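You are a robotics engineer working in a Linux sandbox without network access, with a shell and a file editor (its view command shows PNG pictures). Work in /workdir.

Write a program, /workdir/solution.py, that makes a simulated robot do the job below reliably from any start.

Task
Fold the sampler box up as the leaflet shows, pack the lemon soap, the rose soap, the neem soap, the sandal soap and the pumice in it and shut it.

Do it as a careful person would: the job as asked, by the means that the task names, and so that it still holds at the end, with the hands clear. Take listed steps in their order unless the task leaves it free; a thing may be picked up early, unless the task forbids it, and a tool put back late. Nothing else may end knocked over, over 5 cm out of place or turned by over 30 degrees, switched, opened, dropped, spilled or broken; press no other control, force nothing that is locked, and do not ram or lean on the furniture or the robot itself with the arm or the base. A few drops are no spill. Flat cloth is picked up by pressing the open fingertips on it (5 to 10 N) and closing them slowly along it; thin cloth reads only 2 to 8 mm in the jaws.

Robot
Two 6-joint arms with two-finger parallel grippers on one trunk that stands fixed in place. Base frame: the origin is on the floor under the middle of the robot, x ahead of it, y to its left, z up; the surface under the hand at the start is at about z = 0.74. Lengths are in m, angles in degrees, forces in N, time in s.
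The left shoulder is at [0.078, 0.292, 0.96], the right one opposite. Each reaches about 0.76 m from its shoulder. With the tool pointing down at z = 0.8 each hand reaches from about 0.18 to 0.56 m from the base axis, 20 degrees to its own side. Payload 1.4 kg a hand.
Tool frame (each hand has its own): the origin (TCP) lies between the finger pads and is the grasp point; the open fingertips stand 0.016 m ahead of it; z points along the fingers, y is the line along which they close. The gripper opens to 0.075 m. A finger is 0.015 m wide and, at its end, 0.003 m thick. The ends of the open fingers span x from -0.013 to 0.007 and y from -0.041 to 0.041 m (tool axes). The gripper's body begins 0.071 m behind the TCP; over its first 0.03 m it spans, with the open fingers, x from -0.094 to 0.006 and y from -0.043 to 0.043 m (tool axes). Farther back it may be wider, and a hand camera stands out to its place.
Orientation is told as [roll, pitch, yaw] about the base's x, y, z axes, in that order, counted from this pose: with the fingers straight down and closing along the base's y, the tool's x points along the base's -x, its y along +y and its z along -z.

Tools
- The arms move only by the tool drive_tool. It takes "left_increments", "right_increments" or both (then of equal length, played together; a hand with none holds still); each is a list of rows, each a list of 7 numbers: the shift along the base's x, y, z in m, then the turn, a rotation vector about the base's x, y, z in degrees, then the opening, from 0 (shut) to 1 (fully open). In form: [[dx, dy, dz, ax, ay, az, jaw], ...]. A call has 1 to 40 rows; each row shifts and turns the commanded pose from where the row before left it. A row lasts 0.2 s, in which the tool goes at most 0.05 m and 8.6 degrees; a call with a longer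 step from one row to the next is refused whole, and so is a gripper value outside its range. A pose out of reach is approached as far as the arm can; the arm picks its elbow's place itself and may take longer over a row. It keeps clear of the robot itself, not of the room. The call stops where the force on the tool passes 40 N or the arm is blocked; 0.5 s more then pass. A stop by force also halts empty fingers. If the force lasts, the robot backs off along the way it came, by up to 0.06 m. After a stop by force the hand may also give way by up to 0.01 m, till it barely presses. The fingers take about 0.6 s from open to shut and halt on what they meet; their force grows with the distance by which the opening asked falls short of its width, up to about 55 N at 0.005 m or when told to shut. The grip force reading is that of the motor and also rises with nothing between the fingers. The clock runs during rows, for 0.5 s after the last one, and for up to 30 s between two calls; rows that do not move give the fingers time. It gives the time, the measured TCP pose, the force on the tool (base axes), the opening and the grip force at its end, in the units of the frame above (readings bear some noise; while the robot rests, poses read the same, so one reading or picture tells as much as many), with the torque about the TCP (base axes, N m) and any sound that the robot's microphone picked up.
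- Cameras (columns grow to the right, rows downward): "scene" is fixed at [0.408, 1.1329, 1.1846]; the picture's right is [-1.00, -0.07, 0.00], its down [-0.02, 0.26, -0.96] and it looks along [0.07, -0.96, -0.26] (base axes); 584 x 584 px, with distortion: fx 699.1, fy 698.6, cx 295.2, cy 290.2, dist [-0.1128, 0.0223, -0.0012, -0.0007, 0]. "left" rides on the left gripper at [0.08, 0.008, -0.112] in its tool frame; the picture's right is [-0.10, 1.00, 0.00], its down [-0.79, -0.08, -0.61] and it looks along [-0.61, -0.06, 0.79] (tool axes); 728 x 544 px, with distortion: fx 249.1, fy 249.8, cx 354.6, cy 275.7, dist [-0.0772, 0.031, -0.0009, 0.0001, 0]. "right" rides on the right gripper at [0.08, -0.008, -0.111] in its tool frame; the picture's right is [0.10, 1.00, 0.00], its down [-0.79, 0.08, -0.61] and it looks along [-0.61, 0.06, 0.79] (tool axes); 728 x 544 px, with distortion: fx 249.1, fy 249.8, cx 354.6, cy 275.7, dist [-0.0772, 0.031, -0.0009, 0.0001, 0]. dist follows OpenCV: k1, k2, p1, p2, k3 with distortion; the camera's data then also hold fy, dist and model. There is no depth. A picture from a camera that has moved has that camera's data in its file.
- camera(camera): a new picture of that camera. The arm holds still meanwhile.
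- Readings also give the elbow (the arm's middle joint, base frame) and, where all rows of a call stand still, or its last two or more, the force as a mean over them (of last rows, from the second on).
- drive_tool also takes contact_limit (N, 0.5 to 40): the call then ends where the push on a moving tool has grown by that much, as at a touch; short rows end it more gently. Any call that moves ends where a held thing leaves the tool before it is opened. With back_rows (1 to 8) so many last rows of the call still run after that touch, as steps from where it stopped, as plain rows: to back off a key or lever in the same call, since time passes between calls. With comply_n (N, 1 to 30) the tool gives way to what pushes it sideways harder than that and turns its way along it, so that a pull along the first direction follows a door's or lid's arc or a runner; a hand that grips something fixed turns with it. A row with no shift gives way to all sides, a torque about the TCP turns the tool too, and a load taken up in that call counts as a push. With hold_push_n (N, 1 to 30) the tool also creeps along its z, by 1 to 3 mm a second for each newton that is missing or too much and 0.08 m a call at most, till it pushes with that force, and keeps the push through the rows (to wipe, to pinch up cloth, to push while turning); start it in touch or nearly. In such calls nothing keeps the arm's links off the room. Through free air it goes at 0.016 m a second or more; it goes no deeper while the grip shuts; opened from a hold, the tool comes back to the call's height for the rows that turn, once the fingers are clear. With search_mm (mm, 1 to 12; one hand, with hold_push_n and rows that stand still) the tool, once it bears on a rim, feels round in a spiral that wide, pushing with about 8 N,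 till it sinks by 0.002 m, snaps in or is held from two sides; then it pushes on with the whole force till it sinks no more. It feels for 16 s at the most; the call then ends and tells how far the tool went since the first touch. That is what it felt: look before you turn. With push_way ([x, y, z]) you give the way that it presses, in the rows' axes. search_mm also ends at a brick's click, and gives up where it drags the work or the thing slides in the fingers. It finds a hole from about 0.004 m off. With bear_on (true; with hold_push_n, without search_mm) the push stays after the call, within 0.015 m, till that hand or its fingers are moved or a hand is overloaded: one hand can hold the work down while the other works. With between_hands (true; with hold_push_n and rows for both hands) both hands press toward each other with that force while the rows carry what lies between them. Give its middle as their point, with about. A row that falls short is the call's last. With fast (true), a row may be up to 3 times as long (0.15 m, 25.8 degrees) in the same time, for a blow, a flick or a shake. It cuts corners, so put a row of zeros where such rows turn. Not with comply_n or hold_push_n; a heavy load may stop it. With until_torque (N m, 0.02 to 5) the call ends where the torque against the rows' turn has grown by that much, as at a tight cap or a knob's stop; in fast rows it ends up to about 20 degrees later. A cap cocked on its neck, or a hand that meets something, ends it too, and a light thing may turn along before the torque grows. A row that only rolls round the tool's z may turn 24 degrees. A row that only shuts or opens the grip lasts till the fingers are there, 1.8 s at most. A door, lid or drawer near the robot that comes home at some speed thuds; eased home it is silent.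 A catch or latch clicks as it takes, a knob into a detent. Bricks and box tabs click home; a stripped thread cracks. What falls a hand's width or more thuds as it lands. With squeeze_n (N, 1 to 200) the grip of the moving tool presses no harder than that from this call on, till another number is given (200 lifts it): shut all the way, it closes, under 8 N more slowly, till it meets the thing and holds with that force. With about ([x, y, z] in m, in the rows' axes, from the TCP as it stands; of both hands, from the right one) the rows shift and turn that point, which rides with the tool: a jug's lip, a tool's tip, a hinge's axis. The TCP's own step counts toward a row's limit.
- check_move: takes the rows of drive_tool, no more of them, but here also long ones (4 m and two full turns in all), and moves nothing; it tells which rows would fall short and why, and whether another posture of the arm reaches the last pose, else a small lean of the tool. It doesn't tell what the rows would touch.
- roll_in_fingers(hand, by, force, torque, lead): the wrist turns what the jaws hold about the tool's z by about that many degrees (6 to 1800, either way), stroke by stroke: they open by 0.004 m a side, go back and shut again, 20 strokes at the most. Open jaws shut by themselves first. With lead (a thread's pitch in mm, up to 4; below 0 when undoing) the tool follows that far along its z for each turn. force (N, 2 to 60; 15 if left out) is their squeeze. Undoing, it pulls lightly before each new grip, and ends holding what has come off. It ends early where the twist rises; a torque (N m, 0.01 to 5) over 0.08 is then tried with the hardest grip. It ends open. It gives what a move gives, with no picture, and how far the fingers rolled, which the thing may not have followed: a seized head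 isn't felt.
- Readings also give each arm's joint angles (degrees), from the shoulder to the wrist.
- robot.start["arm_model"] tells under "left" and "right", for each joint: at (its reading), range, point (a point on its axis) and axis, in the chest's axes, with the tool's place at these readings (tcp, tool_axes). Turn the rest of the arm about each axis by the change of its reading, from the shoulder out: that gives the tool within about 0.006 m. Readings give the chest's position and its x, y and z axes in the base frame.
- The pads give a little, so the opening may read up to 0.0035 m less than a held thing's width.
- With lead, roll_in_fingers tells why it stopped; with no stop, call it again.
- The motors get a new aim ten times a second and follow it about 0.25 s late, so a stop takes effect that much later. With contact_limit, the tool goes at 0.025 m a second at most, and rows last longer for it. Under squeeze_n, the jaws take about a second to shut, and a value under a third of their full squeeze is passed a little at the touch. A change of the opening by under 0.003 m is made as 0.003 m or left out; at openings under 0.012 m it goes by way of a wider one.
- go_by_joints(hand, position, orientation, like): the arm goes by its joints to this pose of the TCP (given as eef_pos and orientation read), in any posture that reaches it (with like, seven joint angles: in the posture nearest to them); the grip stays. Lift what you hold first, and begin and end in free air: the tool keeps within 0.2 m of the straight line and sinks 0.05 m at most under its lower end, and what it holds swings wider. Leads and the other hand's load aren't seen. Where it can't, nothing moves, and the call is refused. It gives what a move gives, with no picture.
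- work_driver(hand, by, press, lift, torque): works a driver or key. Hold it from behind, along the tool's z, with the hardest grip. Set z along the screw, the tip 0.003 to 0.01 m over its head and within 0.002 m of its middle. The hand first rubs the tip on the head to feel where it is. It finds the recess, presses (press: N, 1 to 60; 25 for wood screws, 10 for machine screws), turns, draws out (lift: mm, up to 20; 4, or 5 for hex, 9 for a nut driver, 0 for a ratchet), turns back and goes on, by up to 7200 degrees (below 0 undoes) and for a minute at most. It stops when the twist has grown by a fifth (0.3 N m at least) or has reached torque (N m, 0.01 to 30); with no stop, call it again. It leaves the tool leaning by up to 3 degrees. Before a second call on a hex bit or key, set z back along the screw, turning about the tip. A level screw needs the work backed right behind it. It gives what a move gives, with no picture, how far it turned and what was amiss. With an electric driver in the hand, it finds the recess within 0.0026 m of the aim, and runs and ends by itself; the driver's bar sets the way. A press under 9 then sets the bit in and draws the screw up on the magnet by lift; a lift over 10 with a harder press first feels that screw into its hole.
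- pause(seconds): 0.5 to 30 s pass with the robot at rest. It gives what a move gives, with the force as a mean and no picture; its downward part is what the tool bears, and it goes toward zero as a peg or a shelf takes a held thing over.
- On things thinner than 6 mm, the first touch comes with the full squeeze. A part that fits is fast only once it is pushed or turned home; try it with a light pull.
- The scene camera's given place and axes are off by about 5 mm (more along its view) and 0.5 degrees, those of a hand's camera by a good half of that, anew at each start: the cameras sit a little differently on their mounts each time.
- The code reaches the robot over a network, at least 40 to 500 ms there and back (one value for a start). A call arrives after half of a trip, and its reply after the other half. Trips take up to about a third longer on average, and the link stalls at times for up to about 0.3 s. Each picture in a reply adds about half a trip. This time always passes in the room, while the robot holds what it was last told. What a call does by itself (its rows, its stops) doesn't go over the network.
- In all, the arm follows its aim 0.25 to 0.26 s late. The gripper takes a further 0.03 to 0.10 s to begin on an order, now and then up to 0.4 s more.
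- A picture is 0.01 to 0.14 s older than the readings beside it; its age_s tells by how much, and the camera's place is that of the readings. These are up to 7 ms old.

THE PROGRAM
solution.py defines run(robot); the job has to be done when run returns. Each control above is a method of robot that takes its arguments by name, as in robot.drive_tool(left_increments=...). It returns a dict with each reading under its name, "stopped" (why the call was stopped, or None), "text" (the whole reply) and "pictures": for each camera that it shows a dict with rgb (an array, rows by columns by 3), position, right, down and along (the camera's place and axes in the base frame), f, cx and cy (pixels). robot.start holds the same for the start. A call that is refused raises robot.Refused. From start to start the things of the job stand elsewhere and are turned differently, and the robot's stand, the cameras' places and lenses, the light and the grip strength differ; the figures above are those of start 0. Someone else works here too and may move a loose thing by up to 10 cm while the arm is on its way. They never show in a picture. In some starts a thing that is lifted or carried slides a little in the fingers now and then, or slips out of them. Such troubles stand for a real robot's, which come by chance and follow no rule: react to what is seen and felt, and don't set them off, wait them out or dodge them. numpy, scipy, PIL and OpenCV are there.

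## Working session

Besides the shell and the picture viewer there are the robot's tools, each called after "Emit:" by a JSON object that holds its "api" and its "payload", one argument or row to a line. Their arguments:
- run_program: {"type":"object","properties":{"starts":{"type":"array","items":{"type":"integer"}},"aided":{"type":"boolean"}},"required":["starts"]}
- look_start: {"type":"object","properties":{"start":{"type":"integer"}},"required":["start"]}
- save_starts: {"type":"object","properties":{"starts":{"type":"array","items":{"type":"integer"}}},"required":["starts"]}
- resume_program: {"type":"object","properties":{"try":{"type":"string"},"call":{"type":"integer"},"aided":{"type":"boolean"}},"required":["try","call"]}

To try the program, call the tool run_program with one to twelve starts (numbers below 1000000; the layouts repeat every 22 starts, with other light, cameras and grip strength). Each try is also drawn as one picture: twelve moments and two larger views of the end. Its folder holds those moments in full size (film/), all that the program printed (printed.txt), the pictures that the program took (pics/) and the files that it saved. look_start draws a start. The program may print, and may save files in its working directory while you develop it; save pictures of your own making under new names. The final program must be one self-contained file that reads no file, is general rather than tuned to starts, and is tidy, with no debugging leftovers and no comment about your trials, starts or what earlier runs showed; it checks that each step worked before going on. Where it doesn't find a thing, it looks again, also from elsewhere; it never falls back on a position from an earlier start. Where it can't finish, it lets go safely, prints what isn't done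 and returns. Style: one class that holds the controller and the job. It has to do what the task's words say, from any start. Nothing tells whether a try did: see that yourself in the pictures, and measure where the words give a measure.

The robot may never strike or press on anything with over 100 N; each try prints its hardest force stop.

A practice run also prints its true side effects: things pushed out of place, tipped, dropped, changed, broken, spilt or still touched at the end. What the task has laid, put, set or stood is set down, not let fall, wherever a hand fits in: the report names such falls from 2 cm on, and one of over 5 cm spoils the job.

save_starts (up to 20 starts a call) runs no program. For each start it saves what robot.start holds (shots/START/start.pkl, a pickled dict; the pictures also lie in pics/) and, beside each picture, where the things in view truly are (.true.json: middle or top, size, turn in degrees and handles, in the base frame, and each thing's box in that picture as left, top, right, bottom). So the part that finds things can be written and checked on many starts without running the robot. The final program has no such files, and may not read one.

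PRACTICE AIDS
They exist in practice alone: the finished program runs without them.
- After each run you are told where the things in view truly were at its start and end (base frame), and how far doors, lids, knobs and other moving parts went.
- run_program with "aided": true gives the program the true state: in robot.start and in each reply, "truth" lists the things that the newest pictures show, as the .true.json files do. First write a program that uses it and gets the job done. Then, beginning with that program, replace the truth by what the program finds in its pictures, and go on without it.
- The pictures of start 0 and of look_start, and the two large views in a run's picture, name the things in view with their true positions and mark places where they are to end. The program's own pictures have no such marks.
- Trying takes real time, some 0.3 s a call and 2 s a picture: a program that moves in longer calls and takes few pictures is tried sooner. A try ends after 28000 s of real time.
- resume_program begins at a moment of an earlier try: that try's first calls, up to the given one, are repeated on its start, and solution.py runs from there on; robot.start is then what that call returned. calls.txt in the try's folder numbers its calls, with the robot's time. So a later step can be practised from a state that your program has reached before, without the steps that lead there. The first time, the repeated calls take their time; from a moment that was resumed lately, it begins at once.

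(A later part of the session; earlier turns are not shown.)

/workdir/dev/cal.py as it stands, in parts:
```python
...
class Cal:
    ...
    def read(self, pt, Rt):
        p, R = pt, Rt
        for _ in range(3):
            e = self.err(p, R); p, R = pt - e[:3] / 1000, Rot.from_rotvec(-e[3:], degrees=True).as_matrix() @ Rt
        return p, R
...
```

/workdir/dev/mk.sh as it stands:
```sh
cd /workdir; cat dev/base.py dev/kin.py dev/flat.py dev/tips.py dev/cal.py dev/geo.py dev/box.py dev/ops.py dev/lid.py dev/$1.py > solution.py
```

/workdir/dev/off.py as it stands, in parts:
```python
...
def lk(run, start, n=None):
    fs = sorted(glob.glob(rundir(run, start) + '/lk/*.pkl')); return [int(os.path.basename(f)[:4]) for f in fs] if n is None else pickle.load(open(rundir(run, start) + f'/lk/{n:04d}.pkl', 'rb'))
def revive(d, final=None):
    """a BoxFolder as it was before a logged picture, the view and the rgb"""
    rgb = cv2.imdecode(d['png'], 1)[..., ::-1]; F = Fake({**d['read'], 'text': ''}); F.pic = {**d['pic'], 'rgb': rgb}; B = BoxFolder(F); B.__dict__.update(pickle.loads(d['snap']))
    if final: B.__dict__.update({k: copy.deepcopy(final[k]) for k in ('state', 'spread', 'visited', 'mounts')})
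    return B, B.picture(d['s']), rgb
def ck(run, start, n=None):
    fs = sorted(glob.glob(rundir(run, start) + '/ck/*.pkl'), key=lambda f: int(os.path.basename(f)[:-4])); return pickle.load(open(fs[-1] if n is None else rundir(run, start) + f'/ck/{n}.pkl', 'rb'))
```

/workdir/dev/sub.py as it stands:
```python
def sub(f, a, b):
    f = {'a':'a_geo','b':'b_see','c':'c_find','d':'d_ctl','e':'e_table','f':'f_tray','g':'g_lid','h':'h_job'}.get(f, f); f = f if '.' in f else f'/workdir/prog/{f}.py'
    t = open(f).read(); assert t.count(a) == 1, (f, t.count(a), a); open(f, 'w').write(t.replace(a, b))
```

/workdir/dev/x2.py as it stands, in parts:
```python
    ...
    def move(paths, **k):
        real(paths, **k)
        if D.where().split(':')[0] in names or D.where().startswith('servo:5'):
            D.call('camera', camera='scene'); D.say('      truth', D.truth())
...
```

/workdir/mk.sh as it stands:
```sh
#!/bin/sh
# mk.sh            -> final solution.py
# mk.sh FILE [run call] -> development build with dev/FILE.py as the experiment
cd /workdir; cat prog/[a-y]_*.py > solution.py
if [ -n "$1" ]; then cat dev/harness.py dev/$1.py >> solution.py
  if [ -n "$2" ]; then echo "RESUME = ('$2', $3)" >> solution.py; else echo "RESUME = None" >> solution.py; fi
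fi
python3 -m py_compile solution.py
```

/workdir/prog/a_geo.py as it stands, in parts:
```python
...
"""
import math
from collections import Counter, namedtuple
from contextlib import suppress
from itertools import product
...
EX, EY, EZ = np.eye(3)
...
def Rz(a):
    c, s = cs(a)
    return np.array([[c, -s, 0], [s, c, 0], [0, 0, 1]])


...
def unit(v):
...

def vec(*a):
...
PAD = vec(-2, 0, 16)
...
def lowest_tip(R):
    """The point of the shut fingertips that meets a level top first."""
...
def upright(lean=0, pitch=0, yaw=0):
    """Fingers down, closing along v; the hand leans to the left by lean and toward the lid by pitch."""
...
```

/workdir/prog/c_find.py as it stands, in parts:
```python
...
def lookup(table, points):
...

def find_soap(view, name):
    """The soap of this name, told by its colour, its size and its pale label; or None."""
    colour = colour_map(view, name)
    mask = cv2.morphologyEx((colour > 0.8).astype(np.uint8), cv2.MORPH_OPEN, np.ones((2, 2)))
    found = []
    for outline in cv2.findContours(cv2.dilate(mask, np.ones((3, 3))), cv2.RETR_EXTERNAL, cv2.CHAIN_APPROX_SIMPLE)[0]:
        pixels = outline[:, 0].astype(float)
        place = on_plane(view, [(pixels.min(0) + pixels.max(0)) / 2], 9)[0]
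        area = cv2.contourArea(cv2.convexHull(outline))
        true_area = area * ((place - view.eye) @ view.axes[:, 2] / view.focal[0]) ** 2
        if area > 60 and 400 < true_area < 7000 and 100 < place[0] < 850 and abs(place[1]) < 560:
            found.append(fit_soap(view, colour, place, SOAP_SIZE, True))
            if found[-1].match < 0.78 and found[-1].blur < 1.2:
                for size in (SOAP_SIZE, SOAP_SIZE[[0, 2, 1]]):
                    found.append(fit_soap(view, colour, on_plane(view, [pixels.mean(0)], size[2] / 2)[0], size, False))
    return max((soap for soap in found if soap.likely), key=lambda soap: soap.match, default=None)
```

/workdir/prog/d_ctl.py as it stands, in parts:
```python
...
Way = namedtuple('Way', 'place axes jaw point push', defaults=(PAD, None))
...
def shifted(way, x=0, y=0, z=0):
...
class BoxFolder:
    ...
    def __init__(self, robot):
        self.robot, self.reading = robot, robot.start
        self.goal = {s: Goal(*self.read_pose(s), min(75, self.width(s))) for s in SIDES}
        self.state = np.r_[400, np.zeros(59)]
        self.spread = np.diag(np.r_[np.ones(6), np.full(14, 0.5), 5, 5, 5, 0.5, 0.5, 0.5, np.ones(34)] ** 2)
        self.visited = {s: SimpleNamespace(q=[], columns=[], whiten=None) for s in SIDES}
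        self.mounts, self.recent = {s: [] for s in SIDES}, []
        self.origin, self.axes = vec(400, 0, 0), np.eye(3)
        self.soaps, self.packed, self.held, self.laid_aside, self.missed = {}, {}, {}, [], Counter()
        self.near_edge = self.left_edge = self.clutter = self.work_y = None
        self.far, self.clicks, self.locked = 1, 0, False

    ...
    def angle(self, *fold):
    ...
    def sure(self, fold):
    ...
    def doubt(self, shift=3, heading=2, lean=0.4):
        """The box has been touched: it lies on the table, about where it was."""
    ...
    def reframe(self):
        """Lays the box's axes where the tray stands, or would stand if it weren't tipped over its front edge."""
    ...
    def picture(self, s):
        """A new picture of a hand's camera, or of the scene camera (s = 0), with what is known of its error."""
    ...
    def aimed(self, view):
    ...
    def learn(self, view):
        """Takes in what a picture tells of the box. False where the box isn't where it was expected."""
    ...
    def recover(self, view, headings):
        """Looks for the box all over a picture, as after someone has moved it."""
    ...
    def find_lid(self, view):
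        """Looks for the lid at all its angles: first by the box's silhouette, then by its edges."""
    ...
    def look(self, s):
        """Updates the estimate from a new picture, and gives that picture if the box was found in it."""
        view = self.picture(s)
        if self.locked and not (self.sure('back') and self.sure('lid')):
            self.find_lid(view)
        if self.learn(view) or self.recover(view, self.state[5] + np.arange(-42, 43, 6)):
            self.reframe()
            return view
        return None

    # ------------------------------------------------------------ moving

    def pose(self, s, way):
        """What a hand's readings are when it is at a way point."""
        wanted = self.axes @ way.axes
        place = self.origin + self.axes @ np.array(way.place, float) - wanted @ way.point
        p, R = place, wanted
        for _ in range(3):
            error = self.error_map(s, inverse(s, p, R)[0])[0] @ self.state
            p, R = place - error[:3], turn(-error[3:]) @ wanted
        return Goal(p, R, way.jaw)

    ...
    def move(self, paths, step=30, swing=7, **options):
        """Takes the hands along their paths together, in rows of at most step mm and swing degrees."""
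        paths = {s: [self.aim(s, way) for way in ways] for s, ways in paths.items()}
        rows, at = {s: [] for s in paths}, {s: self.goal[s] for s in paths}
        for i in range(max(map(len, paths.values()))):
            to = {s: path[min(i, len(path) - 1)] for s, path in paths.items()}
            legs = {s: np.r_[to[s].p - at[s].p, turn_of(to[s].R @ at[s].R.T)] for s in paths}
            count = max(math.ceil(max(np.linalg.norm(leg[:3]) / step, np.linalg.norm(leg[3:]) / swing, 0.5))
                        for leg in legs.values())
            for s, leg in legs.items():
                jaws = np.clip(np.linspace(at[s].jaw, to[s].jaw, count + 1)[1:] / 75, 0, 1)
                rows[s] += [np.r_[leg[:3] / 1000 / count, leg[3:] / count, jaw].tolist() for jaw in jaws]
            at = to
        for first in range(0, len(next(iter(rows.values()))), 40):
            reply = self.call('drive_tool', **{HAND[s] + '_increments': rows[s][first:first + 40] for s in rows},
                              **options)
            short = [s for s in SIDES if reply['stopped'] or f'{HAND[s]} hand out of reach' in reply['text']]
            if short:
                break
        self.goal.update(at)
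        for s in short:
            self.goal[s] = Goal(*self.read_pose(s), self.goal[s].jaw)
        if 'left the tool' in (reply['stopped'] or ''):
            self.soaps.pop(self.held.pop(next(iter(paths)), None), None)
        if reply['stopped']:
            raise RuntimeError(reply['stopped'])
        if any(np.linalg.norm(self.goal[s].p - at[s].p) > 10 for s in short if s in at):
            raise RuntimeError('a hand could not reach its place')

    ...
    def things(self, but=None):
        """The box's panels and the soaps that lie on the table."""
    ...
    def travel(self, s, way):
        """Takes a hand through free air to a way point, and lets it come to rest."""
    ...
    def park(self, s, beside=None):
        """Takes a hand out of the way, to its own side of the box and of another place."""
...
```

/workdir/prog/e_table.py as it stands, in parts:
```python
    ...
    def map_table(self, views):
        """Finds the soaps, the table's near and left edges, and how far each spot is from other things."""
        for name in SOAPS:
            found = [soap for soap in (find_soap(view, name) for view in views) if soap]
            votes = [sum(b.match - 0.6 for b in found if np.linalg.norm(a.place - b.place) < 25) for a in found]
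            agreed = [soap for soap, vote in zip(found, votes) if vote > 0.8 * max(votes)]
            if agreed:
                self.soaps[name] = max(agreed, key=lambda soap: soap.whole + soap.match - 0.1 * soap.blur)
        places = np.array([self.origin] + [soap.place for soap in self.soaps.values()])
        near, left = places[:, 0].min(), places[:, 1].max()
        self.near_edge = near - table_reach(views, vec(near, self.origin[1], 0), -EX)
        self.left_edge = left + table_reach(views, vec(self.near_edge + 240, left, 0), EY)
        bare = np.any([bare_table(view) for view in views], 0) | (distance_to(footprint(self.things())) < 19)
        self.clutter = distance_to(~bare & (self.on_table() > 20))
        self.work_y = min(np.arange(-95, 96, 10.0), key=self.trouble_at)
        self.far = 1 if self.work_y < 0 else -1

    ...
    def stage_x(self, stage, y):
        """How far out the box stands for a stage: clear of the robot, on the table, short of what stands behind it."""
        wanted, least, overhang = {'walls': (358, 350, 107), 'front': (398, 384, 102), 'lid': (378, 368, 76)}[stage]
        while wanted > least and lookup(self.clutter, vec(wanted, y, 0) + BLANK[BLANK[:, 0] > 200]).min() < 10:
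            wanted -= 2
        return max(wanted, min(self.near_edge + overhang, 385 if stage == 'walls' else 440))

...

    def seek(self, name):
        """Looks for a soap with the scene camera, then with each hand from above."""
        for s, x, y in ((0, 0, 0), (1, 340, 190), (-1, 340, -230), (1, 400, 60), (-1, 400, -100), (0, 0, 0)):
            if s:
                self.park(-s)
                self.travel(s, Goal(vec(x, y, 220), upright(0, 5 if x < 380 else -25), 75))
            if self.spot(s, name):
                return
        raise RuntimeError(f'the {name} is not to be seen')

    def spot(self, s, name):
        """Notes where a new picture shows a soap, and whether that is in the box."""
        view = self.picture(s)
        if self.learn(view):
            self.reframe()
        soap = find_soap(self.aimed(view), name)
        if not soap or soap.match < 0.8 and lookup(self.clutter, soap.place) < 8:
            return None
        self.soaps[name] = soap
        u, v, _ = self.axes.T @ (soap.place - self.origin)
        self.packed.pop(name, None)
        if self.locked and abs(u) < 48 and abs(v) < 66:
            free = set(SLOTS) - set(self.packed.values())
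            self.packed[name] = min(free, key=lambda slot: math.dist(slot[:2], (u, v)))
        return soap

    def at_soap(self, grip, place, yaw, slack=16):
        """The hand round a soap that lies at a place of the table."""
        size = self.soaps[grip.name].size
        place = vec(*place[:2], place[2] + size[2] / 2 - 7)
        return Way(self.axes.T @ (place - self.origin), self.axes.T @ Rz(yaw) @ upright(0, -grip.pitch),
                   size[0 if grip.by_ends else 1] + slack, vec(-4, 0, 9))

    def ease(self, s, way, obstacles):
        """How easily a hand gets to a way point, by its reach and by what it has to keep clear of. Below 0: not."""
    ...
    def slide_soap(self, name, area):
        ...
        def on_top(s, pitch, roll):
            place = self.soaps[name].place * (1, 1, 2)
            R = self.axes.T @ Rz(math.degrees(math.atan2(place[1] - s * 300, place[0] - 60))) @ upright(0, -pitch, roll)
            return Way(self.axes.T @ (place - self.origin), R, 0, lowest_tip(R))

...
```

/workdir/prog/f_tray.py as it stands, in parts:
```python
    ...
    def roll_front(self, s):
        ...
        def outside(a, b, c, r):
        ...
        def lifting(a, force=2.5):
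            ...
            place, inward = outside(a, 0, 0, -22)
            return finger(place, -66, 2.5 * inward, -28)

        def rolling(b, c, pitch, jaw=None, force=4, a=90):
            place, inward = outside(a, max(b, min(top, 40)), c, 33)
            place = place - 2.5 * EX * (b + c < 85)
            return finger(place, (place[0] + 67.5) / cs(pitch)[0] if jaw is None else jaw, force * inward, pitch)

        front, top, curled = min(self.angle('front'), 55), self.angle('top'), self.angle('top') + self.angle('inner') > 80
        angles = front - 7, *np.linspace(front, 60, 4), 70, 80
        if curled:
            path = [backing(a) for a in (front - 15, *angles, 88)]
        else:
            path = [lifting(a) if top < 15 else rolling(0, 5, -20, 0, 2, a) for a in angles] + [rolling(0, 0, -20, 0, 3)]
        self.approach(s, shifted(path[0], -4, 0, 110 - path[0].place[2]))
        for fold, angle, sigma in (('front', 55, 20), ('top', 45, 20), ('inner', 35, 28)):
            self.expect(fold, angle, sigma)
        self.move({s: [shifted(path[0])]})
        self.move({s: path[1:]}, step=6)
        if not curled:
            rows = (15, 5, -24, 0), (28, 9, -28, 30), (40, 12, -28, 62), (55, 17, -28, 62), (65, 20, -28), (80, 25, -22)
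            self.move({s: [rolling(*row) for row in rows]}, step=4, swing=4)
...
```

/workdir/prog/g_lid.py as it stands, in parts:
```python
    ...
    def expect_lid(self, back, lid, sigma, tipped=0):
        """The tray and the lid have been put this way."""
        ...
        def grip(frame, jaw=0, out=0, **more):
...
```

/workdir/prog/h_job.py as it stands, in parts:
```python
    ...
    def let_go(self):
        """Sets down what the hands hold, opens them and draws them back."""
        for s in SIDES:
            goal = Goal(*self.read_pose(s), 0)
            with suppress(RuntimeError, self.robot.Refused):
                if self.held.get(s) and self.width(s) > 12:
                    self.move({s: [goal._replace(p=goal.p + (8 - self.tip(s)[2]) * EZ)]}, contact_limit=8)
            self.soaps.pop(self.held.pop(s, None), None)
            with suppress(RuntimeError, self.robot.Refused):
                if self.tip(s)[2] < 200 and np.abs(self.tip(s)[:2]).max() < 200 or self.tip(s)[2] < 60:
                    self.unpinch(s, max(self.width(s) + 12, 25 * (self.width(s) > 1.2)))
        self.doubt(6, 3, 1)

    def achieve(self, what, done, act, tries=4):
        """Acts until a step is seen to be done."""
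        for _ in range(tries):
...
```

```bash
cd /workdir && cat > /tmp/e5.py <<'E'
exec(open('/workdir/dev/sub.py').read())
sub('e',"'lid': (378, 368, 76)","'lid': (378, 368, 100)")
sub('a','import math\n','import math\nimport re\n')
sub('c','''def find_soap(view, name):
    """The soap of this name, told by its colour, its size and its pale label; or None."""''','''def soaps_in(view, name):
    """What may be the soap of this name, told by its colour, its size and its pale label; the likeliest first."""''')
sub('c','''    return max((soap for soap in found if soap.likely), key=lambda soap: soap.match, default=None)''','''    return sorted(found, key=lambda soap: soap.likely + soap.match, reverse=True)''')
sub('e','''[soap for soap in (find_soap(view, name) for view in views) if soap]''','''[soap for view in views for soap in soaps_in(view, name)[:1] if soap.likely]''')
t=open('/workdir/prog/e_table.py').read()
a=t.index('    def seek(self'); b=t.index('        self.soaps[name] = soap\n        u, v, _')
t=t[:a]+'''    def radial(self, s, place, pitch, roll=0):
        """Tool axes that point away from a hand's shoulder, over a place of the table."""
        return Rz(math.degrees(math.atan2(place[1] - s * 300, place[0] - 60))) @ upright(0, -pitch, roll)

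    def hover(self, place, height):
        """Takes the nearer hand to where its camera sees a place of the table. Gives that hand."""
        s = 1 if place[1] > 0 else -1
        shoulder = vec(60, s * 300, 0)
        out = vec(*place[:2], 0) - shoulder
        way = self.way_to(shoulder + unit(out) * np.clip(np.linalg.norm(out) - 30, 230, 420) + height * EZ,
                          self.radial(s, place, 20), 75)
        self.park(-s, place)
        self.travel(s, way if self.ease(s, way, self.things()) > 3 else shifted(way, z=230 - height))
        return s

    def seek(self, name):
        """Looks for a soap with the scene camera, then with a hand from above, and from close by where it may lie."""
        for place in (None, (380, 170), (380, -200), (520, 30), (520, -30), (300, -400), (300, 340), None):
            if self.spot(self.hover(place, 210) if place else 0, name):
                return
            if any(self.spot(self.hover(sign, 110), name) for sign in self.signs[:2]):
                return
        raise RuntimeError(f'the {name} is not to be seen')

    def spot(self, s, name):
        """Notes where a new picture shows a soap, and whether that is in the box; or else where it may lie."""
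        view = self.picture(s)
        if self.learn(view):
            self.reframe()
        found = [soap for soap in soaps_in(self.aimed(view), name)
                 if soap.match > (0.8 if lookup(self.clutter, soap.place) < 8 else 0.45)]
        self.signs = [soap.place for soap in found]
        if not found or not found[0].likely:
            return None
        soap = found[0]
'''+t[b:]
open('/workdir/prog/e_table.py','w').write(t)
sub('e','''        place = vec(*place[:2], place[2] + size[2] / 2 - 7)
        return Way(self.axes.T @ (place - self.origin), self.axes.T @ Rz(yaw) @ upright(0, -grip.pitch),
                   size[0 if grip.by_ends else 1] + slack, vec(-4, 0, 9))''','''        return self.way_to(place + (size[2] / 2 - 7) * EZ, Rz(yaw) @ upright(0, -grip.pitch),
                           size[0 if grip.by_ends else 1] + slack, vec(-4, 0, 9))''')
sub('e','''            place = self.soaps[name].place * (1, 1, 2)
            R = self.axes.T @ Rz(math.degrees(math.atan2(place[1] - s * 300, place[0] - 60))) @ upright(0, -pitch, roll)
            return Way(self.axes.T @ (place - self.origin), R, 0, lowest_tip(R))''','''            R = self.radial(s, self.soaps[name].place, pitch, roll)
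            return self.way_to(self.soaps[name].place * (1, 1, 2), R, 0, lowest_tip(R))''')
sub('d','''    def pose(self, s, way):''','''    def way_to(self, place, R, jaw, point=PAD):
        """A way point that is given in the robot's axes."""
        return Way(self.axes.T @ (place - self.origin), self.axes.T @ R, jaw, point)

    def pose(self, s, way):''')
sub('d','''self.laid_aside, self.missed = {}, {}, {}, [], Counter()''','''self.missed = {}, {}, {}, Counter()
        self.laid_aside, self.signs = [], []''')
# move: go on after the fingers slid off card that they were not meant to hold
sub('d','''        rows, at = {s: [] for s in paths}, {s: self.goal[s] for s in paths}
''','''        rows, at, leads_to = {s: [] for s in paths}, {s: self.goal[s] for s in paths}, []
''')
sub('d','''            at = to
        for first in range(0, len(next(iter(rows.values()))), 40):''','''            at, leads_to = to, leads_to + count * [i]
        for first in range(0, len(leads_to), 40):''')
sub('d','''        if 'left the tool' in (reply['stopped'] or ''):
            self.soaps.pop(self.held.pop(next(iter(paths)), None), None)
''','''        emptied = re.search(r'row (\\d+) \\((\\w+) hand.*left the tool', reply['stopped'] or '')
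        if emptied:
            row, hand = first + int(emptied[1]) - 1, 1 if emptied[2] == 'left' else -1
            self.soaps.pop(self.held.pop(hand, None), None)
            # Open fingers that slide off the card were not meant to hold it.
            if hand in rows and rows[hand][row][6] > 0.1:
                self.goal.update({s: self.goal[s]._replace(jaw=75 * rows[s][row][6]) for s in rows})
                rest = {s: path[leads_to[row]:] or path[-1:] for s, path in paths.items()}
                return self.move(rest, step, swing, **options)
''')
sub('d','''        if self.locked and not (self.sure('back') and self.sure('lid')):
            self.find_lid(view)
        if self.learn(view) or self.recover(view, self.state[5] + np.arange(-42, 43, 6)):
            self.reframe()
            return view
        return None
''','''        lid_lost = self.locked and not (self.sure('back') and self.sure('lid'))
        for _ in range(2):
            origin, before = self.origin, (self.state.copy(), self.spread.copy())
            if lid_lost:
                self.find_lid(view)
            if not (self.learn(view) or self.recover(view, self.state[5] + np.arange(-42, 43, 6))):
                self.state, self.spread = before
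                return None
            self.reframe()
            if not lid_lost or np.linalg.norm(self.origin - origin) < 8:
                break
        return view
''')
sub('h','''        self.doubt(6, 3, 1)
''','''        self.doubt(6, 3, 1)
        if self.locked:
            self.expect_lid(self.angle('back'), self.angle('lid'), 15)
''')
sub('f','''outside(a, max(b, min(top, 40)), c, 33)''','''outside(a, max(b, 0.75 * bend), max(c, 0.25 * bend), 33)''')
sub('f','''        front, top, curled = min(self.angle('front'), 55), self.angle('top'), self.angle('top') + self.angle('inner') > 80
        angles = front - 7, *np.linspace(front, 60, 4), 70, 80
''','''        front, bend = min(self.angle('front'), 55), min(100, self.angle('top') + self.angle('inner'))
        angles, curled = (front - 7, *np.linspace(front, 60, 4), 70, 80), bend > 62
''')
sub('f','lifting(a) if top < 15 else','lifting(a) if bend < 20 else')
E
python3 /tmp/e5.py; grep -n find_soap\( prog/* dev/*.py /tmp/m3.py; sh mk.sh x2; cat > /tmp/m9.py <<'E'
exec(open('/workdir/dev/off.py').read())
# replay the two looks after the trouble in 092/21 with a doubted lid
c=ck(92,21,316)
for n in (313,316):
    d=lk(92,21,n); B,v,rgb=revive(d); B.locked=True; B.expect_lid(B.angle('back'),B.angle('lid'),15); t0=time.time()
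    ok=B.look(d['s']); print(n,bool(ok),B.state[[0,1,5]],B.angle('back'),B.angle('lid'),B.sure('back'),time.time()-t0, d['T']['B'], d['T']['L'],d['tb']['centre'],d['tb']['yaw'])
E
python3 /tmp/m9.py
```

```text
313 True [341.1 -36.7  11.7] 15.203043881160951 40.09302993767598 True 2.753054141998291 17.1 39.0 [0.336, -0.032, 0.741] -78.0
316 True [341.6 -33.7  12. ] 16.628389892049615 39.432009806884054 True 2.3613052368164062 17.1 39.0 [0.336, -0.032, 0.741] -78.0
```

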